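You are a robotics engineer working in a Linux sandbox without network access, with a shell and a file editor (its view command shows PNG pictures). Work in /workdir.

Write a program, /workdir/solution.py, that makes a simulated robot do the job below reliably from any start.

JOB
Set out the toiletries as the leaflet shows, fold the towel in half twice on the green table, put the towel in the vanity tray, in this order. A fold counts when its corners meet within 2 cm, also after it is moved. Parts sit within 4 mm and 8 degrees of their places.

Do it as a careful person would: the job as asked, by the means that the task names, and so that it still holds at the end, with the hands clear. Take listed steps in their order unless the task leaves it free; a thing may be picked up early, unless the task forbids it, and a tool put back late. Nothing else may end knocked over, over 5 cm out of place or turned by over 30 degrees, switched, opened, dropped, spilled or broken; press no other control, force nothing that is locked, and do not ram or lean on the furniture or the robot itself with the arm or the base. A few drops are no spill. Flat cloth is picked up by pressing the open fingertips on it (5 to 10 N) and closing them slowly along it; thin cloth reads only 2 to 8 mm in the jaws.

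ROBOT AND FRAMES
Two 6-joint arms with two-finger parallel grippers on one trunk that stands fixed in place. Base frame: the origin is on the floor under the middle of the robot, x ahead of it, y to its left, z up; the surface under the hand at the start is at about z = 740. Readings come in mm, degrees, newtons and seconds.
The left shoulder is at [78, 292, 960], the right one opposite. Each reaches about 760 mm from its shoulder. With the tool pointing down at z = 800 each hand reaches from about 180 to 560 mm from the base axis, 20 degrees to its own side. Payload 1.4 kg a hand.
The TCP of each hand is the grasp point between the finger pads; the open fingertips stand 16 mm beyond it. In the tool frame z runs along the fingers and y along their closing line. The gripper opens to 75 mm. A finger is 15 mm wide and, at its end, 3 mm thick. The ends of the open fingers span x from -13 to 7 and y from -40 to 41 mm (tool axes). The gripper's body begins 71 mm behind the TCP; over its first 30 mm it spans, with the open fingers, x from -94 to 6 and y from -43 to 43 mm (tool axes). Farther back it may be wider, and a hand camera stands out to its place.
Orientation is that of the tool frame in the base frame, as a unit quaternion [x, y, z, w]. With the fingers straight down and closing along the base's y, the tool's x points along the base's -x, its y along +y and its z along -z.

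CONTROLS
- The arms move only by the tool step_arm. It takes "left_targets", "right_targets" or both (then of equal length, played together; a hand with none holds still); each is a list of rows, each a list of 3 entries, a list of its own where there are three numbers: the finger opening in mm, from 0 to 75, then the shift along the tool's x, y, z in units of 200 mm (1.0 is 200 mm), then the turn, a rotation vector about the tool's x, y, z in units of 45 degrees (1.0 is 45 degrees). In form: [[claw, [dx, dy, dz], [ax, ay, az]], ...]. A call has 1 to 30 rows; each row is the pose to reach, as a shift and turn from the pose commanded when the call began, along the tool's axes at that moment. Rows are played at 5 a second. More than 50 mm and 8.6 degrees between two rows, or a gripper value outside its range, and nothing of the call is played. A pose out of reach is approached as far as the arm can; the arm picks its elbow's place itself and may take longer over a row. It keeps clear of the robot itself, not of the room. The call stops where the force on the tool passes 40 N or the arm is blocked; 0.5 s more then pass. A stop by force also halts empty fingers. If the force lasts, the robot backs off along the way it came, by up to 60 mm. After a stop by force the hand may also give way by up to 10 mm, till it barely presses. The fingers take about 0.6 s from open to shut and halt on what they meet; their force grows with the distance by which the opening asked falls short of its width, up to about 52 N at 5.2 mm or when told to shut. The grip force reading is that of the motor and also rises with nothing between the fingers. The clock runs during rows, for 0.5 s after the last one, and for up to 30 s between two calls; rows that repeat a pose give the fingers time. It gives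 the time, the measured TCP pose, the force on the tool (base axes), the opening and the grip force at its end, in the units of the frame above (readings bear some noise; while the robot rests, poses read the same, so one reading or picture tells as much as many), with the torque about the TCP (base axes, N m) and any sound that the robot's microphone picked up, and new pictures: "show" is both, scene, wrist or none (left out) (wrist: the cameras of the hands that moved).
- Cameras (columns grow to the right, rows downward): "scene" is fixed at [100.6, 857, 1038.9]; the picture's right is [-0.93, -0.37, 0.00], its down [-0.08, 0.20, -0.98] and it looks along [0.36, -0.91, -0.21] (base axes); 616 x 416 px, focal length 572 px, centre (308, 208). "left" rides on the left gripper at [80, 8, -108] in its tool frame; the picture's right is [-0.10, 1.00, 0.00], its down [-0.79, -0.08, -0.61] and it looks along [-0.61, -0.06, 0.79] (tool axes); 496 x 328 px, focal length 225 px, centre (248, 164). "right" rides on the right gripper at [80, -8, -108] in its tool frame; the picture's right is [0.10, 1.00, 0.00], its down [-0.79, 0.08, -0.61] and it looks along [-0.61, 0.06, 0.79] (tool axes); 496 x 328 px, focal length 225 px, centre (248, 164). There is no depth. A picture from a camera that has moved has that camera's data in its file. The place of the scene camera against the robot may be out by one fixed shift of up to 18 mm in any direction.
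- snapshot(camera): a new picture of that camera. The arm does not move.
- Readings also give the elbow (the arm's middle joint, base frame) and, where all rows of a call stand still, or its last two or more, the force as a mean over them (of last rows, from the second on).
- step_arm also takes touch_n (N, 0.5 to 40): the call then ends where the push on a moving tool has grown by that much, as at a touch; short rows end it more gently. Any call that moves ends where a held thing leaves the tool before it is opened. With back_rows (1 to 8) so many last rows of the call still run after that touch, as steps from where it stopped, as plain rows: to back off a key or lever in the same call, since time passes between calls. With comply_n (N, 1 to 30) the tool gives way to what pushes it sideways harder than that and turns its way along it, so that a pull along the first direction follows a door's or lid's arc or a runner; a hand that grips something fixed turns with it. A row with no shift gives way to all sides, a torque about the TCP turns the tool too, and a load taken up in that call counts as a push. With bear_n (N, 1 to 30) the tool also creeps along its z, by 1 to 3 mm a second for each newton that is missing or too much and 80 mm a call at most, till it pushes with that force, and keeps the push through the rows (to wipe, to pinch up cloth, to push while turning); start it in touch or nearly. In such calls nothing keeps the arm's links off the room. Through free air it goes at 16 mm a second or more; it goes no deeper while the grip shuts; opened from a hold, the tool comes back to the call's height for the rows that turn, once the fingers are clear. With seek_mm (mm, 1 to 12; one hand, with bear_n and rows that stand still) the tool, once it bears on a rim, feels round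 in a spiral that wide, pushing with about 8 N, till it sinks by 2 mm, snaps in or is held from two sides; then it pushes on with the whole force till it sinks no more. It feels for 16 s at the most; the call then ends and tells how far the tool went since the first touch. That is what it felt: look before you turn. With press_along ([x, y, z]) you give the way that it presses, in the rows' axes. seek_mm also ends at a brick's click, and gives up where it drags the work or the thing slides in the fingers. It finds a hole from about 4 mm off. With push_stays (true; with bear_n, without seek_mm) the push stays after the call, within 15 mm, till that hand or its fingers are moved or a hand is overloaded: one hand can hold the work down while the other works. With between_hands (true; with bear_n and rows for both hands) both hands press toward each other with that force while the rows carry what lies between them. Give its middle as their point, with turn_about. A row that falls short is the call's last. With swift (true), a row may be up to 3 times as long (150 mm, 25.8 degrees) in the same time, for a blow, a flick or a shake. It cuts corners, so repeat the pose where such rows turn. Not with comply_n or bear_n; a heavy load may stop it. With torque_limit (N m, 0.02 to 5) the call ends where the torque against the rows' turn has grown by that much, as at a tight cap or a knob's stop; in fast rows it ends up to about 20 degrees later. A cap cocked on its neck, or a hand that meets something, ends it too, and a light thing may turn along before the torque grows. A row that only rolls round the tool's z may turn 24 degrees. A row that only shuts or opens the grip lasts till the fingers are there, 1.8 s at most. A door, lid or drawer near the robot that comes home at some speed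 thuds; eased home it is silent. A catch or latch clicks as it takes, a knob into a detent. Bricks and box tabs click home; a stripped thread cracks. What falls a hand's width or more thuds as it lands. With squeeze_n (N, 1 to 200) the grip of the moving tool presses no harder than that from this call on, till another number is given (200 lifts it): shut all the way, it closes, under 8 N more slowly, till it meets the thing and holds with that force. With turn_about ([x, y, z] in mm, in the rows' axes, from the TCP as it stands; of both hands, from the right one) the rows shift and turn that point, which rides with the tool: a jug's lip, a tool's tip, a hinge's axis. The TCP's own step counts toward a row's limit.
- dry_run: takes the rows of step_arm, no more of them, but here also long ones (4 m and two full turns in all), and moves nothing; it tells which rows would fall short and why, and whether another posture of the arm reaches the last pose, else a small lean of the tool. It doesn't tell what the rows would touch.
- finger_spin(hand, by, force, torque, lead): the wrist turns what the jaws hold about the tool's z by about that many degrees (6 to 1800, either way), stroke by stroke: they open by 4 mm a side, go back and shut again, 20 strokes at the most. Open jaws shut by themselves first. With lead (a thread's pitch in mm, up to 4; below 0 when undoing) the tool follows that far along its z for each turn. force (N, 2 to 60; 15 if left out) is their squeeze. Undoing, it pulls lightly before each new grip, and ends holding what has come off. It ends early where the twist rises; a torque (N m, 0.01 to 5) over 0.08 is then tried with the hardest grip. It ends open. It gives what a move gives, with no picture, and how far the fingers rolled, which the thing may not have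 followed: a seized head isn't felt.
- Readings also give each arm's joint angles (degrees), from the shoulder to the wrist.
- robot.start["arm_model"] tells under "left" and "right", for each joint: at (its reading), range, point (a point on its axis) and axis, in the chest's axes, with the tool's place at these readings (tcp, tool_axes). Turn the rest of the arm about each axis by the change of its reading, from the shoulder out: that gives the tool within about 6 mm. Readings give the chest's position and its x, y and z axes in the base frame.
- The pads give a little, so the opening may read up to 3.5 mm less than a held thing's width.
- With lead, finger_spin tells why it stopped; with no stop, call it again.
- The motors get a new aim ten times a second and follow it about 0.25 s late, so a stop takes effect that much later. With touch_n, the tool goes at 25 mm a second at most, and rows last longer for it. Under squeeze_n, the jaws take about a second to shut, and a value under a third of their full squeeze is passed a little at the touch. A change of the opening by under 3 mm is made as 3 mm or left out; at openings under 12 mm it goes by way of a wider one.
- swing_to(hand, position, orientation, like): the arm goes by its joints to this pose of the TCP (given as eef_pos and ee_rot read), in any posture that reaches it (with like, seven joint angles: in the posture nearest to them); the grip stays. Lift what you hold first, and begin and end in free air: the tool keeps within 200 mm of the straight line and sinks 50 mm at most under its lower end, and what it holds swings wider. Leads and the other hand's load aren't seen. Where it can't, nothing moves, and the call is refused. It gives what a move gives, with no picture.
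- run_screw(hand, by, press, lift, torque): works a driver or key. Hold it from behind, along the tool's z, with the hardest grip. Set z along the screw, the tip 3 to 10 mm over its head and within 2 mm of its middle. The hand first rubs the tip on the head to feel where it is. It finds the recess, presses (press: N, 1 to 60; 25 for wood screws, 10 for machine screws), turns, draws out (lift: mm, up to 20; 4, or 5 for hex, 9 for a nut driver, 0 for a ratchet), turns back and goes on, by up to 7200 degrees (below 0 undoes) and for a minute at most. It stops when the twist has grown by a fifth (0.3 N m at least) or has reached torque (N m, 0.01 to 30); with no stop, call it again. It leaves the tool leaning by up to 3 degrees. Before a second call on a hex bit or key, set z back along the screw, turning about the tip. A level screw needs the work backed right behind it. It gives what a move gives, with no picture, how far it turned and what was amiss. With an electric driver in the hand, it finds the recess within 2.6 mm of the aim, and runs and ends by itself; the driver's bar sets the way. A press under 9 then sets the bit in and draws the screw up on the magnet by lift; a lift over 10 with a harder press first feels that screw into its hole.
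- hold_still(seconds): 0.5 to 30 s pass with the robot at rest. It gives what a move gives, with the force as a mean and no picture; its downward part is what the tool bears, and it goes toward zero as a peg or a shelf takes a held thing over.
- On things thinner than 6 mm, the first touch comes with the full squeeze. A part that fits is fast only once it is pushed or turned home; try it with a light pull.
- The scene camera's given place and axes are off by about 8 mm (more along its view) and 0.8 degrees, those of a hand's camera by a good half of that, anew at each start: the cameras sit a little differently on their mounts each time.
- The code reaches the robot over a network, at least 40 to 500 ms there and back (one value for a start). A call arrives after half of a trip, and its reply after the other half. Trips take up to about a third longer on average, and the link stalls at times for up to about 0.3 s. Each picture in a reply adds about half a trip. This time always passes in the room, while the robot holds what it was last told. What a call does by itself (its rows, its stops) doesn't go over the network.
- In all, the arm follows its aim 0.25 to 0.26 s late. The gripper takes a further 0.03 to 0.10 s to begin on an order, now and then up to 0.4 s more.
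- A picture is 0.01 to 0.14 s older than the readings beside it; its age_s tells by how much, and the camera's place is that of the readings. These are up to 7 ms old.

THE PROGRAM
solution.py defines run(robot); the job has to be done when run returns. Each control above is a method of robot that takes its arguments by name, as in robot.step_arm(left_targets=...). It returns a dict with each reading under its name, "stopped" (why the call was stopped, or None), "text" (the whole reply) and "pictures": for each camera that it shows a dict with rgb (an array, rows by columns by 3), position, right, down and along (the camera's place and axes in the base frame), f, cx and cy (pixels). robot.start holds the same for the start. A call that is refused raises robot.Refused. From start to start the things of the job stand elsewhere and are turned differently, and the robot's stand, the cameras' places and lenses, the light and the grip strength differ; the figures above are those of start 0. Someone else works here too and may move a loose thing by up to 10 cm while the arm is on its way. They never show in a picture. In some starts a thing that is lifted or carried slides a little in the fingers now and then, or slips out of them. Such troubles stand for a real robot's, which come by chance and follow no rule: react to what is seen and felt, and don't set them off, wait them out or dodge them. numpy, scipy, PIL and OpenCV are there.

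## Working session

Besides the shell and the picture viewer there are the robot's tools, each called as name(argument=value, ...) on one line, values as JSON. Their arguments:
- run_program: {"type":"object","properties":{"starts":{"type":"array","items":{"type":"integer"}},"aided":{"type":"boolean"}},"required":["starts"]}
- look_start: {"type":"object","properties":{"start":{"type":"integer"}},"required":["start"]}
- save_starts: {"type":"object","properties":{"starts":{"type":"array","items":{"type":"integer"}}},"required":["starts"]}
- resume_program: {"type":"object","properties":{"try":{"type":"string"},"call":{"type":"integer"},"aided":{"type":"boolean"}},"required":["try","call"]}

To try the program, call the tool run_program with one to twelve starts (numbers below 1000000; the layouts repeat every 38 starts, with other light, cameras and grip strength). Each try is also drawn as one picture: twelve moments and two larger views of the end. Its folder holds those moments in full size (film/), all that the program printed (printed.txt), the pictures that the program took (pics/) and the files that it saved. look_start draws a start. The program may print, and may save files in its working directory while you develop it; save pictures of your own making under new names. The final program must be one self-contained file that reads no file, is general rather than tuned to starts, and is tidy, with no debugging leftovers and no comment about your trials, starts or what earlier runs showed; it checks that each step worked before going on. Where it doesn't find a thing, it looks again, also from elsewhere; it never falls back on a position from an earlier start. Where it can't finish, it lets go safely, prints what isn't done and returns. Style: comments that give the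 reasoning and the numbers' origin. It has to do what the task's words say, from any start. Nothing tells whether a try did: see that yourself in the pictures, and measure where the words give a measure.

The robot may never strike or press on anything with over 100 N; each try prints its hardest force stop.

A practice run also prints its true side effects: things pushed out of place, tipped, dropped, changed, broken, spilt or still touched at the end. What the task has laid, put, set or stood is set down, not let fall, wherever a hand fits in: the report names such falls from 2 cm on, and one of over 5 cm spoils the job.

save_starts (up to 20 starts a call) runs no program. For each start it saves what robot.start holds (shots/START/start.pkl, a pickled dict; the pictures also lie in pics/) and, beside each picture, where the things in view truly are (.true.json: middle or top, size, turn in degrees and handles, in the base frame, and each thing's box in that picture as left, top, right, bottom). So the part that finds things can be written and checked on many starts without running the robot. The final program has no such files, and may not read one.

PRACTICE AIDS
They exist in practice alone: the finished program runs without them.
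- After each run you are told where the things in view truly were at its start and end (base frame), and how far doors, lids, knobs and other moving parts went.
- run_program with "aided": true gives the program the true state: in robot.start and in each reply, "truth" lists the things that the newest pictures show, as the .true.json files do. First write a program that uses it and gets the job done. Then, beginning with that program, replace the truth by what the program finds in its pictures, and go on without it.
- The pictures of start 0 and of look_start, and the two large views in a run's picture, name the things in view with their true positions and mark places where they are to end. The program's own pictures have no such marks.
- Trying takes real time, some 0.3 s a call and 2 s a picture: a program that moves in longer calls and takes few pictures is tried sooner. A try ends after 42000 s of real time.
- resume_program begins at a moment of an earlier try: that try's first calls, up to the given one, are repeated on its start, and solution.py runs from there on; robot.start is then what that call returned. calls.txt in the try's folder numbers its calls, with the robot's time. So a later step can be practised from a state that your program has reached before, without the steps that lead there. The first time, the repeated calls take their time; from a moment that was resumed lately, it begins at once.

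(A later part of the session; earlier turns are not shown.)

View /workdir/v/a.png

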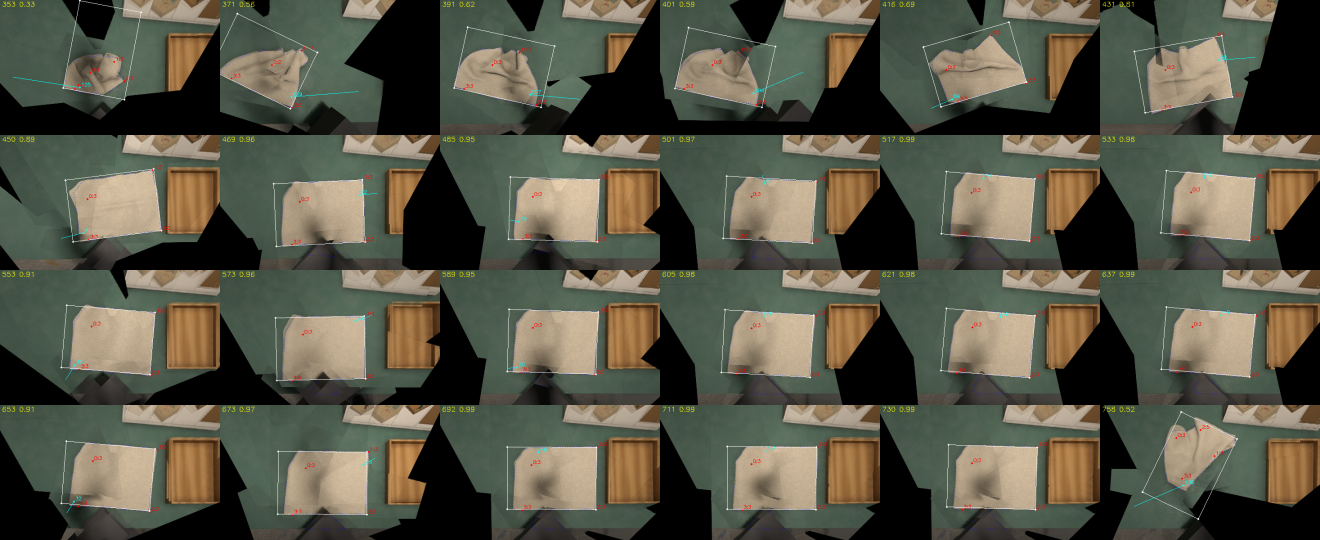

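```bash
cd /workdir && wc -l src/*.py && cat src/60_towel.py
```

```text
    93 src/00_head.py
   320 src/10_arm.py
    86 src/20_view.py
   289 src/30_tray.py
   199 src/40_room.py
   170 src/50_items.py
   366 src/55_setout.py
   706 src/60_towel.py
    27 src/70_run.py
   162 src/dev.py
  2418 total
# ---------------------------------------------------------------- the towel

# The towel's outline as the hand cameras measure it: flat, folded once, and twice with its bulging crease.
SIZE, STRIP, PACKET = np.array([[395.0, 277.0], [400.0, 143.5], [205.0, 142.0]])
CLOTH, PRESSED = 5.5, 3.5  # a layer's thickness, loose and under a fingertip
ONE_LAYER = 5.2  # the fingers read less than this on an edge or a loop of one layer, and about 8 on two
PINCH = np.array([2.0, 0.0, TIP])  # where the shut fingertips meet the table (tool axes)
HEM = 22.0  # an edge is held this far from its corners: a finger's width and some room for error
HANG = 265.0  # the towel's width, less what is between the fingers

# Ways to pinch the cloth: how far inside the edge the inner finger comes down, the opening, and how many layers lie
# under the inner and the outer finger. With less depth an edge slides out; with more, a loop is drawn in beside it.
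Grip = namedtuple("Grip", "depth jaws inner outer")
SHEET, DOUBLE, CREASE = Grip(21, 43, 1, 0), Grip(30, 50, 2, 0), Grip(38, 58, 4, 0)
UPPER_EDGE, LOOP = Grip(21, 43, 2, 2), Grip(66, 36, 2, 2)


class Undone(Failure):
    """A fold is not good, so the towel has to be opened again."""


def from_plinth(points):
    return norm(np.maximum(points - PLINTH, 0)[..., :2])


def strain(arm, points, nearest, farthest):
    """A cost for working outside these distances from the shoulder, or close to the robot's plinth."""
    radius = norm((points - arm.base)[..., :2])
    return (np.maximum(nearest - radius, 0) ** 2 / 100 + np.maximum(radius - farthest, 0) ** 2 / 400
            + np.maximum(75 - from_plinth(points), 0) ** 2 / 8)


class Outline:
    """The towel as seen from above: what no picture shows to be bare table."""

    def __init__(self, room, views, around, in_tray=False):
        self.views, self.chart = views, Chart(around[:2] - 420, around[:2] + 420, 2.0)
        cells = at(self.chart.cells, TRAY_TOP if in_tray else TABLE_Z + CLOTH)
        seen = sum(view.sample(view.free, cells) > 0.9 for view in views)
        bare = sum(view.sample(view.table(4) | (in_tray & view.wood()), cells) > 0.5 for view in views)
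        ground = room.chart.read(room.table if in_tray else room.bare, cells) > 3
        ground &= (room.tray.to_own(cells)[..., 1] > BAY_MIDDLE[1] - BAY_HALF[1] - 10) & (seen > 0)
        rest = ground & (bare <= 0.3 * seen)
        self.mask = largest(ndimage.binary_opening(rest, np.ones((13, 13))))
        self.mask = ndimage.binary_dilation(self.mask, iterations=30, mask=ndimage.binary_opening(rest, iterations=1))
        self.mask = ndimage.binary_fill_holes(self.mask)
        if not self.mask.any():
            raise Failure("the towel is not in sight")
        self.points = cells[self.mask]
        self.middle = self.points.mean(0)
        # The pictures disagree by some millimetres. That shrinks the outline, but not their mean vote.
        self.votes = (1 - bare / np.maximum(seen, 1)) * ndimage.binary_dilation(self.mask, iterations=8, mask=ground)
        self.cover = len(self.points) * self.chart.step ** 2 / SIZE.prod()
        ring = max(cv2.findContours(self.mask.astype(np.uint8), cv2.RETR_EXTERNAL, cv2.CHAIN_APPROX_NONE)[0], key=len)
        ring = ndimage.gaussian_filter1d(cells[ring[:, 0, 1], ring[:, 0, 0]], 1.2, axis=0, mode="wrap")
        way = np.r_[0, np.cumsum(norm(np.diff(ring, axis=0)))]
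        # The rim runs anticlockwise in steps of 4 mm.
        self.rim = rim = between(ring, np.interp(np.arange(0, way[-1], 4), way, np.arange(len(way))))
        self.normals = np.cross(unit(np.roll(rim, -2, 0) - np.roll(rim, 2, 0)), UP)
        self.bends = wrap(bearing(np.roll(rim, -9, 0) - np.roll(rim, -2, 0))
                          - bearing(np.roll(rim, 2, 0) - np.roll(rim, 9, 0)))

    def frame(self, size):
        """The rectangle of this size that holds the outline and shares most edge with it: corners, anticlockwise
        and starting with a long side."""
        shifts, best = np.arange(-120, 121, 2.0), []
        for yaw in np.arange(0, 180, 1.5):
            axes = turn(yaw * UP)[:, :2]
            own = ((self.rim - self.middle) @ axes)[..., None] - shifts
            out = np.abs(own) - size[:, None] / 2
            facing = np.sign(own) * (self.normals @ axes)[..., None] > 0.96
            score = (facing / (1 + (out / 6) ** 2) - np.clip(out - 6, 0, 20) / 10).sum(0) - 0.1 * np.abs(shifts)
            best.append((score.max(1).sum(), yaw, *shifts[score.argmax(1)]))
        _, yaw, *shift = max(best)
        return self.middle + (shift + size / 2 * [[-1, -1], [1, -1], [1, 1], [-1, 1]]) @ turn(yaw * UP)[:, :2].T

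    def plain_part(self, ends):
        """The ends of that part of a frame's side which the rim follows, short of anything turned in at a corner."""
        way = unit(ends[0] - ends[1])
        along = (self.rim - ends[1])[norm(np.cross(self.rim - ends[1], way)) < 12] @ way
        along = np.array([along.max(initial=SIZE[0] / 2), along.min(initial=SIZE[0] / 2)])
        return ends[1] + np.outer(along + np.clip(along - [SIZE[0], 0], -15, 15), way)

    def girth(self, point, way):
        """The mean width of a band of 60 mm that crosses the towel at a point with this bearing."""
        return self.votes[np.abs((self.chart.cells - point[:2]) @ heading(way + 90)[:2]) < 30].sum() * self.chart.step ** 2 / 60


def best_match(view, probes, signs):
    """Of sets of points that should show cloth (sign 1) or what it lies on (-1), the index of the one that does so best."""
    cloth = cv2.GaussianBlur(view.free * np.where(view.table(4) | view.wood(), -1.0, 1.0), (0, 0), 1.0)
    scores = view.sample(cloth, probes) @ signs
    best = np.unravel_index(scores.argmax(), scores.shape)
    view.score = scores[best] / len(signs), view.sample(view.free, probes[best]).mean()  #dbg
    if scores[best] < 0.55 * max(view.sample(view.free, probes[best]).sum(), 0.6 * len(signs)):
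        note("  no match", np.array(view.score))  #dbg
        raise Failure("the towel's edge is not where it should be")
    return best


def sharpen_corner(view, corner, inward):
    """Where a square corner of cloth on the bare table lies, from a guess of it and of its diagonal's bearing."""
    leg = grid(np.arange(8, 60, 6), [-5, -3, -1, 1, 3, 5]).reshape(-1, 2)
    probes, signs = at(np.r_[leg, leg[:, ::-1]], 0.0), np.tile(np.sign(leg[:, 1]), 2)
    for step, count in ((2.5, 20), (0.6, 5)):
        places = at(corner[:2] + grid(*[step * np.arange(-count, count + 1)] * 2).reshape(-1, 2), TABLE_Z + CLOTH / 2)
        yaws = inward + step * np.arange(-6, 7, 2)
        i, j = best_match(view, places[:, None, None] + probes @ turn(np.outer(45 - yaws, UP)), signs)
        corner, inward = places[i], yaws[j]
    note("  corner", view.arm.name, corner, inward, np.array(view.score))  #dbg
    return corner


def sharpen_edge(view, point, inward):
    """Where an edge of cloth on the bare table lies, from a guess of a point of it and the bearing across it."""
    probes = at(grid([-7, -5, -3, -1, 1, 3, 5, 7], np.arange(-24, 25, 6)).reshape(-1, 2), CLOTH)
    places = point + np.outer(np.arange(-35, 35, 0.5), heading(inward))
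    return places[best_match(view, places[:, None] + probes @ turn(-inward * UP), np.sign(probes[:, 0]))]


def top_inset(view, corner, inward, layers):
    """The way from this corner of the outline to the top layer's corner. Seen from outside, each layer's edge
    is a step from dark to bright; the innermost step along either side is the top layer's."""
    depths = np.arange(-4.0, 50)
    leg = at(grid(np.arange(24, 52, 3), depths), 0.0)
    points = at(corner + np.array([leg, leg[..., [1, 0, 2]]]) @ turn((45 - inward) * UP), TABLE_Z + layers * CLOTH + 2)
    light = view.sample(np.log(cv2.GaussianBlur(view.light, (0, 0), 0.8) + 10), points)
    steps = ndimage.gaussian_filter(light, (0, 0.5, 1), (0, 0, 1)) - ndimage.gaussian_filter(light, (0, 0.5, 5), (0, 0, 1))
    sharp = (steps > 0.04) & (ndimage.minimum_filter1d(view.sample(view.free, points), 11) > 0.9)
    return at(np.median((sharp * depths).max(2), 1)[::-1], 0.0) @ turn((45 - inward) * UP)


def line(left, right, depth=0.0):
    """The middle of a line that far inside an edge with these ends, and the bearing across it."""
    inward = bearing(left - right) - 90
    return at((left + right) / 2, TABLE_Z) + depth * heading(inward), inward


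def over(point, inward, *steps):
    """Stations for a hold, from steps (forth, up, tilt) that count from a point."""
    return [(point + forth * heading(inward) + up * UP, inward, *tilt) for forth, up, *tilt in steps]


class Hold:
    """One or both hands on an edge of the towel. They are led by a point on the line that they grip and by the
    bearing `inward`, across the edge, in which the cloth lay from it at first."""

    def __init__(self, room, grip, places, *stations):
        """`places` tells how far to the left of the point each arm grips."""
        self.room, self.body, self.grip, self.places, self.hung = room, room.body, grip, places, False
        self.tilt = np.degrees(np.arcsin((grip.inner - grip.outer) * PRESSED / grip.jaws))  # both fingertips then bear
        self.sags, self.pitches, self.turns = dict.fromkeys(places, 0.0), {}, {}
        self.choose_turns(*stations)

    def choose_turns(self, *stations):
        """Of the two ways in which a hand can be turned, take the one that suits all stations (point, inward)."""
        for arm in self.places:
            aims = np.array([inward - bearing(self.spot(arm, point, inward) - arm.base) for point, inward in stations])
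            self.turns[arm] = min((90, -90), key=lambda side: np.abs(wrap(aims + side)).max())

    def spot(self, arm, point, inward):
        return point + self.places[arm] * heading(inward + 90) + self.sags[arm] * UP

    def pose(self, arm, point, inward, tilt=0.0, gap=0.0):
        """The hand's place, axes and pitch along the edge. A tilt of the fingers toward `inward` only bends the
        cloth, while any other turn twists it. Open fingers keep exactly to the tilt."""
        leans = [0] if gap else np.arange(-80, 81, 8)
        off, pitch, lean = grid([-16, -8, 0, 8, 16], np.arange(-20, 61, 5), leans).reshape(-1, 3).T
        R = turn(np.outer(-self.tilt - tilt - lean, heading(inward + 90))) @ tool(inward + self.turns[arm] + off, pitch)
        p = self.spot(arm, point, inward) - R @ PINCH
        twist = 1.5 * np.abs(pitch - self.pitches[arm]) if self.pitches else 0.7 * np.abs(pitch)
        for elbow in (58, 42, 0) if point[2] < TABLE_Z + 70 else (0,):  # a nearly straight arm is hard to steer
            best = self.room.best_pose(arm, p, R, 2 * np.abs(off) + 0.6 * np.abs(lean) + twist, gap, ["arms"], 5.0, elbow)
            if best is not None:
                self.info = (off[best], pitch[best], lean[best])  #dbg
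                return p[best], R[best], pitch[best]
        raise Failure("a part of the towel is out of reach")

    def reaches(self, stations):
        try:
            return all(self.pose(arm, *station) for station in stations for arm in self.places)
        except Failure:
            return False

    def hover(self, point, inward):
        """Open the hands over their places and look."""
        for arm in self.places:
            p, R, _ = self.pose(arm, point - self.grip.jaws / 2 * heading(inward), inward, gap=self.grip.jaws)
            self.room.travel(arm, p + 75 * UP, R)
            self.body.grip(arm, self.grip.jaws, squeeze_n=200)
        return [self.body.look(arm) for arm in self.places]

    def pinch(self, point, inward):
        """The inner finger holds the cloth down while the outer one sweeps the edge up against it."""
        jaws, height = self.grip.jaws, self.grip.inner * PRESSED
        across = heading(inward) * np.cos(np.radians(self.tilt)) + UP * np.sin(np.radians(self.tilt))
        poses = {arm: self.pose(arm, point + height * UP, inward, gap=jaws) for arm in self.places}
        opened = {arm: (p - jaws / 2 * across, R) for arm, (p, R, _) in poses.items()}
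        # A first touch tells the true height: 5 mm of error would be 4 N of pressure.
        self.body.move_all({arm: [(p + 35 * UP, R), (p - np.clip(3.5 * arm.give(), 4, 8) * UP, R)]
                            for arm, (p, R) in opened.items()}, speed=45)
        felt = {arm: (arm.pose()[0] - p)[2] for arm, (p, _) in opened.items()}
        self.body.move_all({arm: [(p + (felt[arm] + z) * UP, R) for z in (14, 2)] for arm, (p, R) in opened.items()}, speed=60)
        gaps = np.r_[jaws, np.linspace(jaws, 0, 18), 0, 0]
        for _ in range(4):
            try:  # without a push from the side, the soft arm would let the inner finger slide by 8 mm first
                self.body.track({arm: (arm.solve(p + felt[arm] * UP - gaps[:, None] / 2 * across, R, arm.q)[0], gaps)
                                 for arm, (p, R, _) in poses.items()}, press=5.5, way=0.35 * across - UP)
                break
            except Slipped:  # the cloth gives way between the pads as it rises: go on from there
                opening = max(arm.opening for arm in poses)
                gaps = np.r_[opening, opening, gaps[gaps < opening], 0]
        for arm, (p, _, pitch) in poses.items():  # an arm that reaches far is truly lower than it reads
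            self.sags[arm], self.pitches[arm] = arm.pose()[0][2] - p[2] + height, pitch
            note("  pinch", arm.name, (arm.pose()[0] - p) @ turn(inward * UP), "gap", arm.opening, arm.force, "pitch", pitch, "felt", felt[arm])  #dbg
        self.check()

    def check(self):
        if min(arm.opening for arm in self.places) < 1.2:
            raise Slipped("the towel is not in the fingers")

    def lead(self, stations, speed=100.0):
        """Go through (point, inward) or (point, inward, tilt)."""
        self.body.move_all({arm: [self.pose(arm, *station)[:2] for station in stations] for arm in self.places}, speed)
        for arm in self.places: note("  led", arm.name, (arm.pose()[0] - self.pose(arm, *stations[-1])[0]) @ turn(stations[-1][1] * UP), np.array(self.info), "gap", arm.opening)  #dbg
        self.check()

    def let_go(self, outward, share=1.0):
        """Open toward the side on which the edge is to fall, or by a share of that where there is little room, and rise."""
        poses, way, self.places = {arm: arm.pose() for arm in self.places}, share * heading(outward), {}
        self.body.move_all({arm: [(p + 4 * UP + 12 * way, R, 24), (p + 22 * UP + 25 * way, R, 24 + 20 * share)]
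                            for arm, (p, R) in poses.items()}, speed=25)
        self.body.move_all({arm: [(p + 85 * UP + 25 * way, R)] for arm, (p, R) in poses.items()})


class Towel:
    """Spreads the towel, folds it and brings it into the tray. It lies to the left of the tray, so the left arm does
< truncated lines 250-460 >
...   stations = [(point + 15 * way, inward, 0.0, SHEET.jaws) for way in heading(inward + np.arange(0, 360, 90))]
        return self.room.chart.read(self.room.bare, ends).min() > 18 and self.two_handed(ends).reaches(stations)

    def can_shake(self, ends):
        return self.can_take(ends) and self.runway(self.two_handed(ends)) is not None

    def hang(self, point, inward, goal):
        """Lift the gripped edge until the towel hangs free, bring it over a goal and let it come to rest."""
        self.hold.lead(over(point, inward, (5, 40), (40, 150)))
        self.hold.hung = True
        start, turned = point + 40 * heading(inward), wrap(self.site[1] - inward)
        self.hold.lead([(at(start + part * (goal - start), TABLE_Z + HANG + 45), inward + part * turned)
                        for part in np.linspace(0, 1, 4)])
        self.body.call("hold_still", seconds=1.0)
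        tw(self, "hanging", "scene")  #dbg

    def runway(self, hold):
        """The stations for laying the towel down flat while drawing it toward the robot, or None if there is no room."""
        for forth in range(290, 160, -20):
            steps = [(0, HANG + 18), (-60, HANG - 26), (10 - HANG, 45), (-25 - HANG, 14), (-70 - HANG, 36)]
            stations = over(*self.site, *(np.array(steps) + [forth, 0]))
            if hold.reaches(stations):  # the last is where the fingers open to
                return stations[:-1]
        return None

    def lay_out(self, *taken):
        """Lay the towel down flat; if it has just been taken, hang it up first."""
        stations = self.runway(self.hold)
        if stations is None:
            raise Failure("there is no room to lay the towel down")
        if taken:
            self.hang(*taken, stations[0][0])
        self.middle = at((stations[0][0] + stations[-1][0]) / 2, TABLE_Z)
        self.hold.lead(stations, speed=70)
        tw(self, "laid out", "scene")  #dbg
        self.hold.let_go(self.site[1] + 180)

    def shake_out(self, ends):
        """Lift the towel by a part of its edge, so that whatever is tucked under falls out."""
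        self.hold, taken = self.two_handed(ends), line(*ends, SHEET.depth)
        self.hold.hover(*taken)
        self.hold.pinch(*taken)
        tw(self, "taken")  #dbg
        self.lay_out(*taken)

    def pluck(self, outline, number):
        """Lift the towel by its top layer at a corner of the outline, another one each time, so that it falls open."""
        peaks = np.flatnonzero(outline.bends == ndimage.maximum_filter1d(outline.bends, 31, mode="wrap"))
        points = at(outline.rim[peaks] - LOOP.depth * outline.normals[peaks], TABLE_Z)
        # Folding leaves the towel's own corners at the near left.
        cost = (strain(self.arm, points, 260, 480) + np.maximum(70 - outline.bends[peaks], 0)
                - 15 * outline.normals[peaks] @ heading(self.site[1] + 150))
        best = np.argsort(cost)[number % min(3, len(peaks))]
        inward = bearing(-outline.normals[peaks[best]])
        for deeper in (0, 14, -10, 28):
            taken = points[best] + deeper * heading(inward), inward
            self.set_down()
            self.hold = Hold(self.room, LOOP, {self.arm: 0.0}, taken)
            self.hold.hover(*taken)
            self.hold.pinch(*taken)
            if self.arm.opening < ONE_LAYER:
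                break
        tw(self, "plucked", "left")  #dbg
        self.hold.places, side = {self.arm: 120.0}, self.hold.turns[self.arm]
        self.hold.choose_turns(self.site)
        inward += side - self.hold.turns[self.arm]  # a loop is the same from both sides
        self.lay_out(taken[0] - 120 * heading(inward + 90), inward)

    def set_down(self):
        """After a mishap, put down what is still in the hands, and lift them."""
        hold = self.hold
        if hold and hold.places and hold.hung:
            with suppress(Failure):
                for arm in [arm for arm in hold.places if arm.opening < 1.2]:
                    del hold.places[arm]
                    self.room.park(arm)
                if hold.places:
                    self.lay_out()
        if hold and hold.places:
            for arm in [arm for arm in hold.places if arm.opening > 1.2 and arm.gap == 0]:
                p, R = arm.pose()
                with suppress(Failure):
                    self.body.move(arm, (at(p, min(p[2], self.room.tray.ground(p) + 40)), R), speed=60)
            with suppress(Failure):
                hold.let_go(0.0, 0.0)
        self.body.lift_hands()

    @staticmethod
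    def aim(views, ends):
        """The ends of a long side, each as the hand that is over it sees it."""
        ends = [sharpen_corner(view, end, line(*ends)[1] + side) for view, end, side in zip(views, ends, (-45, 45))]
        if abs(norm(ends[0] - ends[1]) - SIZE[0]) > 25:
            raise Failure("the towel's corners are not where they should be")
        return np.array(ends)

    def take_side(self, grip, ends, insets=0.0):
        """Pinch a long side near its corners, which lie so far inside these ends of the outline. Returns the line gripped."""
        self.hold = hold = self.two_handed(ends + insets, grip)
        ends = self.aim(hold.hover(*line(*ends, grip.depth)), ends) + insets
        hold.places = self.span(norm(ends[0] - ends[1]))
        tw(self, "hover")  #dbg
        hold.pinch(*line(*ends, grip.depth))
        tw(self, "pinched", "left", "right")  #dbg
        return line(*ends, grip.depth)

    def take_upper_edge(self):
        """Take a first fold that went askew by its upper layer again. Returns the line gripped, or None."""
        for _ in range(3):
            outline = self.survey()
            ends = self.near_side(outline.frame(STRIP))
            if not (0.4 < outline.cover < 0.6 and self.can_take(ends)):
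                break
            note("UPPER")  #dbg
            with suppress(Failure):
                ends, insets = map(np.array, zip(*(self.inspect(end, line(*ends)[1] + side, 2) for end, side in zip(ends, (-45, 45)))))
                taken = self.take_side(UPPER_EDGE, ends, np.clip(insets, -20, 20))
                if max(arm.opening for arm in self.body.arms) < ONE_LAYER:
                    return taken
            if self.hold.places:
                self.hold.let_go(line(*ends)[1] + 180)
        return None

    def first_fold(self):
        """Hang the towel from both hands by a long side, lay its lower half down away from the robot, and bring
        the upper half back over it."""
        site, ahead = self.site = self.choose_site()
        taken = (self.creased and self.take_upper_edge()) or self.take_side(SHEET, self.spread())
        hold = self.hold
        taut = SIZE[0] + 6  # the soft arms give by about that much
        hold.places = self.span(taut)
        # The lower edge hangs up to 50 mm off plumb. It is first trailed over the table, so that it cannot tuck under.
        for back in range(90, 19, -10):
            run_up = over(site, ahead, (-back, HANG + 45), (-back, HANG + 18), (20 - back, HANG - 2 - back / 7))
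            behind = run_up[0][0] + np.outer(np.linspace(-0.5, 0.5, 9), taut * heading(ahead + 90))
            if from_plinth(behind).min() > 50 and hold.reaches(run_up):
                break
        note("  run-up", back)  #dbg
        self.hang(*taken, run_up[0][0])
        self.middle = site + STRIP[1] / 2 * heading(ahead)
        hold.lead(run_up[1:] + over(site, ahead, (68, HANG - 30), (170, 115)), speed=70)
        hold.lead(over(site, ahead, (138, 105), (90, 96), (55, 72)), speed=70)
        ends = self.aim([self.body.look(arm) for arm in hold.places], site + np.outer([0.5, -0.5], SIZE[0] * heading(ahead + 90)))
        # The second fold makes the inner layer some 21 mm too long (pi times the layers' spacing). Share that between its ends.
        hold.places = self.span(taut, 10.0)
        tw(self, "coming back", "scene")  #dbg
        hold.lead(over(*line(*ends), (24, 35), (14, 2 * CLOTH)), speed=40)  # 14 mm of the edge are in the fingers
        tw(self, "down")  #dbg
        hold.let_go(line(*ends)[1] + 180)
        tw(self, "FOLD1", "scene")  #dbg
        self.creased = True

    def inspect(self, corner, inward, layers):
        """Look closely at a corner from outside. Returns its place and the way on to the top layer's corner."""
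        off, pitch = grid(np.arange(-40, 41, 10), np.arange(-10, 41, 5)).reshape(-1, 2).T
        R = tool(inward + off, pitch)
        p = corner - R @ (self.arm.mount()[0] + 200 * np.array([-0.29, 0.0, 0.96]))
        hidden = from_plinth(self.arm.camera(p, R)[0]) < 15
        best = self.room.best_pose(self.arm, p, R, 0.5 * np.abs(off) + np.abs(pitch - 25) + 1e3 * hidden, 0.0)
        if best is not None:
            self.room.travel(self.arm, p[best], R[best], (TABLE_Z + 90, CRUISE))
        view = (best is None and self.room.look_at(self.arm, corner, 250)) or self.body.look(self.arm)
        corner = sharpen_corner(view, corner, inward)
        note("  inset", layers, top_inset(view, corner, inward, layers), best is not None)  #dbg
        return at(corner, TABLE_Z), top_inset(view, corner, inward, layers)

    def check_corner(self, *guess):
        """The corner's place, if its layers meet."""
        corner, inset = self.inspect(*guess)
        # A large offset reads 3 mm too large along the strip. Across it, where the edges curl up, it may read double.
        if norm(inset @ turn(self.site[1] * UP) * [0.5, 1, 0]) > 23:
            raise Undone("the towel's corners do not meet")
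        return corner

    def second_fold(self):
        """Turn the strip's right end over onto its left end, so that the new crease faces the tray."""
        outline, depth = self.survey(), DOUBLE.depth
        left, right = self.near_side(outline.frame(STRIP))
        inward = bearing(left - right)
        # A layer that overshoots the other by 13 mm makes the strip wider by half of that; a tuck makes it narrower.
        widths = [outline.girth(end + step * heading(inward), inward - 90) for end, step in ((left, -42), (right, 42))]
        note("  widths", np.array(widths))  #dbg
        tw(self, "strip")  #dbg
        if np.abs(np.array(widths) - STRIP[1]).max() > 6.5:
            raise Undone("the first fold is askew")
        left, right = self.check_corner(left, inward - 135, 2), self.check_corner(right, inward - 45, 2)
        inward = bearing(left - right)
        left, right = left + 66 * heading(inward - 90), right + 66 * heading(inward - 90)  # the middles of the ends
        self.hold = hold = Hold(self.room, DOUBLE, {self.arm: 0.0}, (right, inward), (left, inward))
        right = sharpen_edge(hold.hover(right + depth * heading(inward), inward)[0], right, inward)
        hold.pinch(right + depth * heading(inward), inward)
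        tw(self, "pinched", "left")  #dbg
        radius = SIZE[0] / 2 - depth  # the arc stays lower than that, so that it does not pull at the half that lies
        arc = [(-7 - (radius - 7) * np.cos(a), 7 * a + 0.8 * radius * np.sin(a), -hold.tilt * min(a / 2, 1))
               for a in np.radians(np.arange(20, 161, 20))]
        hold.lead(over((left + right) / 2, inward, *arc), speed=70)
        left = sharpen_edge(self.body.look(self.arm), left, inward + 180)
        tw(self, "over")  #dbg
        hold.lead(over(left, inward, (-depth - 3, 40, -hold.tilt), (-depth - 3, 20, -hold.tilt)), speed=40)
        tw(self, "down", "left")  #dbg
        hold.let_go(inward)
        tw(self, "FOLD2", "scene")  #dbg
        self.middle, self.axis = left - SIZE[0] / 4 * heading(inward), inward

    def find_packet(self):
        """Find the twice folded towel. Returns its length and width, and its rim in the tray's frame."""
        outline = self.survey(330, in_tray=True)
        corners = outline.frame(PACKET)
        self.axis += wrap(bearing(corners[1] - corners[0]) - self.axis, 180)
        own = (outline.rim - outline.middle) @ turn(self.axis * UP)
        self.middle = at(outline.middle + turn(self.axis * UP) @ (own.min(0) + own.max(0)) / 2, TABLE_Z)
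        size = np.array([outline.girth(self.middle, self.axis + way) for way in (0, 90)])
        note("packet", self.room.tray.to_own(self.middle), self.axis, size)  #dbg
        return size, self.room.tray.to_own(outline.rim)

    def check_packet(self):
        size, _ = self.find_packet()
        if np.abs(size - PACKET).max() > 14:
            raise Undone("the second fold is askew")
        self.check_corner(self.middle + turn(self.axis * UP) @ at(size / 2, 0.0), self.axis - 135, 4)
        self.room.look_at_tray()

    def stow(self):
        """Slide the packet up to the tray and draw it in over the rim by its crease. It is never hung up, since that
        shifts its layers."""
        size, rim = self.find_packet()
        room, tray = self.room, self.room.tray
        arm, last = room.nearer_arm(tray.to_room(at(BAY_MIDDLE, 0.0))), tray.yaw + 90
        places = tray.to_room([[x, 295, TABLE_Z] for x in (-40, -55, -70, -85)])
        stage = places[np.maximum(norm((places - arm.base)[:, :2]), 650).argmin()]
        if rim[:, 1].min() > TRAY_HALF[1]:  # under two fingers set wide, it follows 92 % of the hand's turn
            room.make_way(self.arm)
            self.slide(at(np.linspace(self.middle, stage, 3), TABLE_Z + 4 * PRESSED), wrap(last - self.axis) / 0.92, 70.0)
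            self.middle, self.axis = stage, last
            size, rim = self.find_packet()
            pk(self, "STAGED")  #dbg
        if rim[:, 1].max() > TRAY_HALF[1] + 10:
            room.make_way(arm)
            # The drag ends with the crease against the bay's far wall.
            inward, end = self.axis, tray.to_room([-38, -41, TRAY_FLOOR])
            crease = self.middle - size[0] / 2 * heading(inward)
            crease[2] = tray.ground(crease)
            self.hold = hold = Hold(room, CREASE, {arm: 0.0}, (crease, inward), (end, last))
            step = CREASE.depth * heading(inward)
            point = sharpen_edge(hold.hover(crease + step, inward)[0], crease, inward) + step
            hold.pinch(point, inward)
            pk(self, "pinched", arm.name)  #dbg
            # The hand leans away from the toiletries as it comes down, and overshoots so that the open end drops in.
            approach = over(point, inward, (-8, 30), (-30, 50)) + over(end, last, (120, 60, -15), (60, 42, -25))
            landing = over(end, last, (-9, 26, -30), (0, 22, -30))
            hold.lead(approach[:4 if crease[2] == TABLE_Z else 1] + landing, speed=60)
            pk(self, "laid", "scene", arm.name)  #dbg
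            hold.let_go(last + 180, 0.4)
            self.middle, self.axis = end + 70 * heading(last), last
            size, rim = self.find_packet()
        pk(self, "STOWED", "scene")  #dbg
        if (np.abs(rim[:, :2]) > TRAY_HALF + 10).any():
            raise Failure("the towel is not all in the tray")
```

```bash
cd /workdir && sed -n 246,465p src/60_towel.py
```

```text
    def put_away(self):
        """Take the steps in turn. Each begins with a look at what the one before has left."""
        steps = [self.first_fold, self.second_fold, self.check_packet, self.stow]
        done = tries = refolds = 0
        while done < len(steps):
            try:
                steps[done]()
                done, tries = done + 1, 0
            except Failure as failure:
                note("FAILED", done, failure)  #dbg
                self.set_down()
                tries += 1
                if isinstance(failure, Undone) or (tries > 3 and done in (1, 2)):
                    done, tries, refolds = 0, 0, refolds + 1
                if refolds > 4 or tries > 9:
                    raise

    def survey(self, distance=430, in_tray=False):
        """Take pictures until each part of the towel's surroundings shows in two of them."""
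        arm = self.room.nearer_arm(self.middle) if in_tray else self.arm
        self.room.make_way(arm)
        if arm.gap:
            self.body.grip(arm, 0)
        views = [self.room.look_at(arm, self.middle, distance) or self.body.look(arm)]
        while True:
            outline = Outline(self.room, views, self.middle, in_tray)
            spots = (outline.rim + 25 * outline.normals)[::8]
            lack = np.maximum(2 - sum(view.sample(view.free, spots) > 0.9 for view in views), 0)
            if len(views) > 5 or (lack.max() < 2 and lack.mean() < 0.2):
                break
            views.append(self.room.look_over(views[0], spots, lack ** 2))
        if self.room.tray_astray(views):
            self.room.look_at_tray()
            self.room.make_way(arm)
            outline = Outline(self.room, views, self.middle, in_tray)
        self.middle = outline.middle
        shot(self.room, outline)  #dbg
        return outline

    def draw_back(self):
        """Draw the heap away from the toiletries, in case it covers one."""
        start = at(self.survey().middle, TABLE_Z + 3)
        ends = start + 130 * heading(self.room.tray.yaw + np.array([90, 65, 115, 40]))
        self.slide(np.linspace(start, ends[self.within_reach(ends).argmax()], 3))

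    def choose_site(self):
        """Where both hands fold best: the middle of the folded towel's open edge, and the bearing across it."""
        tray = self.room.tray
        x, y, yaw = grid(np.arange(-235, 40, 10), np.arange(300, 640, 10), np.arange(-50, 31, 5)).reshape(-1, 3).T
        places = tray.to_room(at(np.c_[x, y], TABLE_Z))
        strip = at(np.array([[0, 1], [0, -1], [1, -1], [1, 1]]) * SIZE[::-1] / 2, 0.0)
        corners = places[:, None] + strip @ turn(np.outer(-yaw, UP))
        spine = np.linspace(corners[:, 1:3].mean(1), corners[:, ::3].mean(1), 5)  # the way of the second fold
        cost = (20 * self.off_table(corners, np.array([55, 55, 25, 25, 55, 55, 55, 25]))
                + strain(self.body.left, corners, 280, 450).sum(1) + strain(self.body.left, spine, 290, 900).sum(0)
                + strain(self.body.right, corners[:, 1:3], 280, np.array([440, 520])).sum(1))
        for i in np.argsort(cost)[:300:3]:
            site = places[i], yaw[i]
            if Hold(self.room, SHEET, self.span(SIZE[0], 15), site).reaches(over(*site, (-10, 11), (0, HANG + 45), (170, 115))):
                note("site", *site, tray.to_own(site[0]), cost[i], cost.min())  #dbg
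                return site
        raise Failure("there is no room on the table to fold the towel")

    def off_table(self, corners, margin):
        marks = np.concatenate([corners, (corners + np.roll(corners, 1, -2)) / 2], -2)
        return (np.maximum(margin - self.room.chart.read(self.room.bare, marks), 0) ** 2 / 80).sum(-1)

    def awkwardness(self, corners):
        """For the two long sides of rectangles: how hard it is for both hands to take them by their ends."""
        left, right = corners[..., ::2, :], corners[..., 1::2, :]
        askew = wrap(bearing(left - right) - 90 - self.site[1])
        return strain(self.body.left, left, 250, 470) + strain(self.body.right, right, 250, 530) + askew ** 2 / 200

    def misplacement(self, corners, care, shunned):
        """How badly rectangles lie: off the bare table or, as far as that is of concern yet, so that no long side
        but a shunned one is handy."""
        awkward = np.where(shunned, np.inf, self.awkwardness(corners)).min(-1)
        return self.off_table(corners, 30) / 2 + 6 * care * (np.sqrt(9 + awkward) - 3)

    def best_stroke(self, outline, corners, tired, *concern):
        """The straight stroke (worth, from, to) that promises to open most of what the outline lacks of its frame,
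        and to leave the towel well placed. It tries other directions than the tired ones."""
        ways, middle = heading(np.arange(0, 360, 15.0)), outline.middle
        lack = np.maximum((corners @ ways.T).max(0) - (outline.rim @ ways.T).max(0) - 6, 0)
        ends = (outline.rim @ ways.T).argmax(0)
        sharp = ndimage.maximum_filter1d(outline.bends, 5, mode="wrap")[ends] > 75
        inner = outline.points[outline.chart.depth(outline.mask)[outline.mask] > 20]
        inner = inner[self.within_reach(inner)]
        ahead, aside = (inner - middle) @ ways.T, (inner - middle) @ np.cross(ways, UP).T
        which = np.tile(np.repeat(np.arange(len(ways)), 5), 2)
        start = inner[np.repeat(np.r_[ahead.argmax(0), (ahead - np.abs(aside)).argmax(0)], 5)]
        way = heading(bearing(start - middle) + np.tile([-50, -25, 0, 25, 50], 2 * len(ways)))
        pushed = np.maximum((outline.rim @ way.T).max(0) - (start * way).sum(1) - 50, 0)
        centre, turned, unrolled, risk = np.tile(middle, (len(start), 1)), np.zeros(len(start)), 0.0, 0.0
        best = (-np.inf, None, None)
        for length in np.arange(20, 341, 20.0):
            # A sheet dragged at one point turns as a body would whose radius of gyration is 130 mm.
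            lever = start + (length - 10) * way - centre
            spin = np.cross(lever, 20 * way) / (130 ** 2 + norm(lever)[:, None] ** 2)
            shift = 20 * way - np.cross(spin, lever)
            centre, turned = centre + shift, turned + np.degrees(spin[:, 2])
            # What is tucked under at the trailing side sticks to the table and unrolls at half the speed.
            outward = heading(bearing(ways) + turned[:, None])
            moves = shift[:, None] + np.cross(spin[:, None], 180 * outward)
            back = -(moves * outward).sum(2)
            unrolled = unrolled + back / 2 * (back > 0.8 * norm(moves))
            gain = np.minimum(lack, np.maximum(unrolled - 15, 0)).sum(1) / 4
            gain += np.minimum(lack[which], length / 2) * np.where(sharp[which], 1.0, 0.2) * (pushed < 20)
            gain *= np.prod([1 - 0.7 * np.maximum(way @ old, 0) ** 8 for old in tired] or [1], 0)
            after = centre[:, None] + (np.r_[corners, outline.rim[::6]] - middle) @ turn(-turned[:, None] * UP)
            # A part that gets over the table's edge pulls the rest after it, and the forecast worsens with the length.
            risk = risk + np.maximum(20 + 0.15 * length - self.room.chart.read(self.room.table, after[:, 4:]).min(1), 0)
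            worth = gain - self.misplacement(after[:, :4], *concern) - risk - 0.2 * pushed - 0.02 * length
            worth[~self.within_reach(start + length * way)] = -np.inf
            i = worth.argmax()
            if worth[i] > best[0]:
                best = worth[i], start[i], start[i] + length * way[i]
                why = gain[i], self.misplacement(corners, *concern), self.misplacement(after[:, :4], *concern)[i], risk[i], pushed[i], turned[i], length  #dbg
        note("stroke", np.array(why), "lack", lack.max())  #dbg
        return best[0] + self.misplacement(corners, *concern), best[1], best[2]

    def within_reach(self, points):
        radius = norm((points - self.arm.base)[..., :2])
        return (radius > 210) & (radius < 630) & (self.room.chart.read(self.room.bare, points) > 30)

    def near_side(self, corners):
        """The left and right end of a rectangle's handier long side."""
        return corners.reshape(2, 2, 3)[self.awkwardness(corners).argmin()]

    def spread(self):
        """Stroke the towel until it lies flat with a long side in reach, and return that side's ends. Where strokes
        lead nowhere, lift it and lay it down anew. Tucks at the far side do no harm: they fall out when it hangs."""
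        tired, widest, plucks = [], 0.0, 0
        for count in range(40):
            outline = self.survey()
            corners = outline.frame(SIZE)
            for a, b in zip(corners, np.roll(corners, 1, 0)): mark(a, (255, 255, 255), to=b)  #dbg
            sides = corners.reshape(2, 2, 3)
            plain = np.array([outline.plain_part(ends) for ends in sides])
            # Two hands need 220 mm between them.
            usable = (norm(plain[:, 0] - plain[:, 1]) > 220 + 2 * HEM) & (outline.cover > 0.65)
            if outline.cover > widest + 0.03:
                tired, widest = [], outline.cover
            stalled = len(tired) > 2 and usable.any()
            shunned = stalled & ~usable
            side = np.where(shunned, np.inf, self.awkwardness(corners)).argmin()
            flat = norm(sides[side][:, None] - outline.rim).min(1).max() < 12 and outline.cover > 0.93
            note("misses", norm(sides[:, :, None] - outline.rim).min(2), "plain", norm(plain[:, 0] - plain[:, 1]), side, "tired", len(tired))  #dbg
            care = 2.0 if stalled else 1.0 if flat else 0.5 ** len(tired)
            worth, start, end = self.best_stroke(outline, corners, tired[-3:], care, shunned)
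            if flat and worth < care * (5 + count) and self.can_take(sides[side]):
                note("SPREAD", sides[side])  #dbg
                return sides[side]
            try:
                if stalled and not flat and self.can_shake(plain[side]):
                    widest = 0.0
                    self.shake_out(plain[side])
                elif len(tired) > (11 if stalled else 5) or (self.creased and outline.cover < 0.6):
                    widest, plucks, self.creased = 0.0, plucks + 1, False
                    self.pluck(outline, plucks - 1)
                else:
                    mark(start, (0, 255, 255), "%.0f" % worth, to=end)  #dbg
                    tired, self.middle = tired + [unit(end - start)], corners.mean(0) + 0.7 * (end - start)
                    self.slide(at(np.linspace(start, end, 3), TABLE_Z + 3))
            except Failure as failure:  #dbg
                note("spread:", failure); self.set_down()  #dbg
            except Failure:
                self.set_down()
        raise Undone("the towel could not be spread out")

    def slide(self, points, turned=0.0, gap=26.0):
        """Lay the fingertips lightly on the cloth and take it along through these points, turning it so far."""
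        arm, pitch, turns = self.arm, np.arange(0, 76, 4), np.linspace(-turned / 2, turned / 2, len(points))
        for off in (0, 15, -15, 30, -30, 50, -50):
            poses = []
            for point, yaw in zip(points, bearing(points.mean(0) - arm.base) + off + turns):
                R = tool(yaw, pitch)
                best = self.room.best_pose(arm, point - R @ PINCH, R, pitch, gap, margin=6.0, elbow=36)
                poses += [] if best is None else [(point - R[best] @ PINCH, R[best])]
            if len(poses) == len(points):
                break
        else:
            raise Failure("a part of the towel is out of reach")
        p, R = poses[0]
        self.room.travel(arm, p + 90 * UP, R)
        self.body.move(arm, (p + 60 * UP, R, gap), (p, R), speed=90)
        self.body.move(arm, *poses[1:], speed=90, press=2.0)
        note("  slid", arm.pose()[0] - poses[-1][0], arm.force)  #dbg
        p, R = arm.pose()
        self.body.move(arm, (at(p, TABLE_Z + 120), R))

    def span(self, length, shift=0.0):
        """The hands' places for a hold near both ends of an edge."""
        return {self.body.left: shift + length / 2 - HEM, self.body.right: shift - length / 2 + HEM}

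    def two_handed(self, ends, grip=None):
        return Hold(self.room, grip or SHEET, self.span(norm(ends[0] - ends[1])), line(*ends), self.site)

    def can_take(self, ends):
        """Whether both hands get at the ends of an edge, with some room for error."""
        point, inward = line(*ends, SHEET.depth - 8)
        stations = [(point + 15 * way, inward, 0.0, SHEET.jaws) for way in heading(inward + np.arange(0, 360, 90))]
        return self.room.chart.read(self.room.bare, ends).min() > 18 and self.two_handed(ends).reaches(stations)

    def can_shake(self, ends):
        return self.can_take(ends) and self.runway(self.two_handed(ends)) is not None

    def hang(self, point, inward, goal):
        """Lift the gripped edge until the towel hangs free, bring it over a goal and let it come to rest."""
        self.hold.lead(over(point, inward, (5, 40), (40, 150)))
        self.hold.hung = True
        start, turned = point + 40 * heading(inward), wrap(self.site[1] - inward)
        self.hold.lead([(at(start + part * (goal - start), TABLE_Z + HANG + 45), inward + part * turned)
                        for part in np.linspace(0, 1, 4)])
        self.body.call("hold_still", seconds=1.0)
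        tw(self, "hanging", "scene")  #dbg

    def runway(self, hold):
        """The stations for laying the towel down flat while drawing it toward the robot, or None if there is no room."""
```

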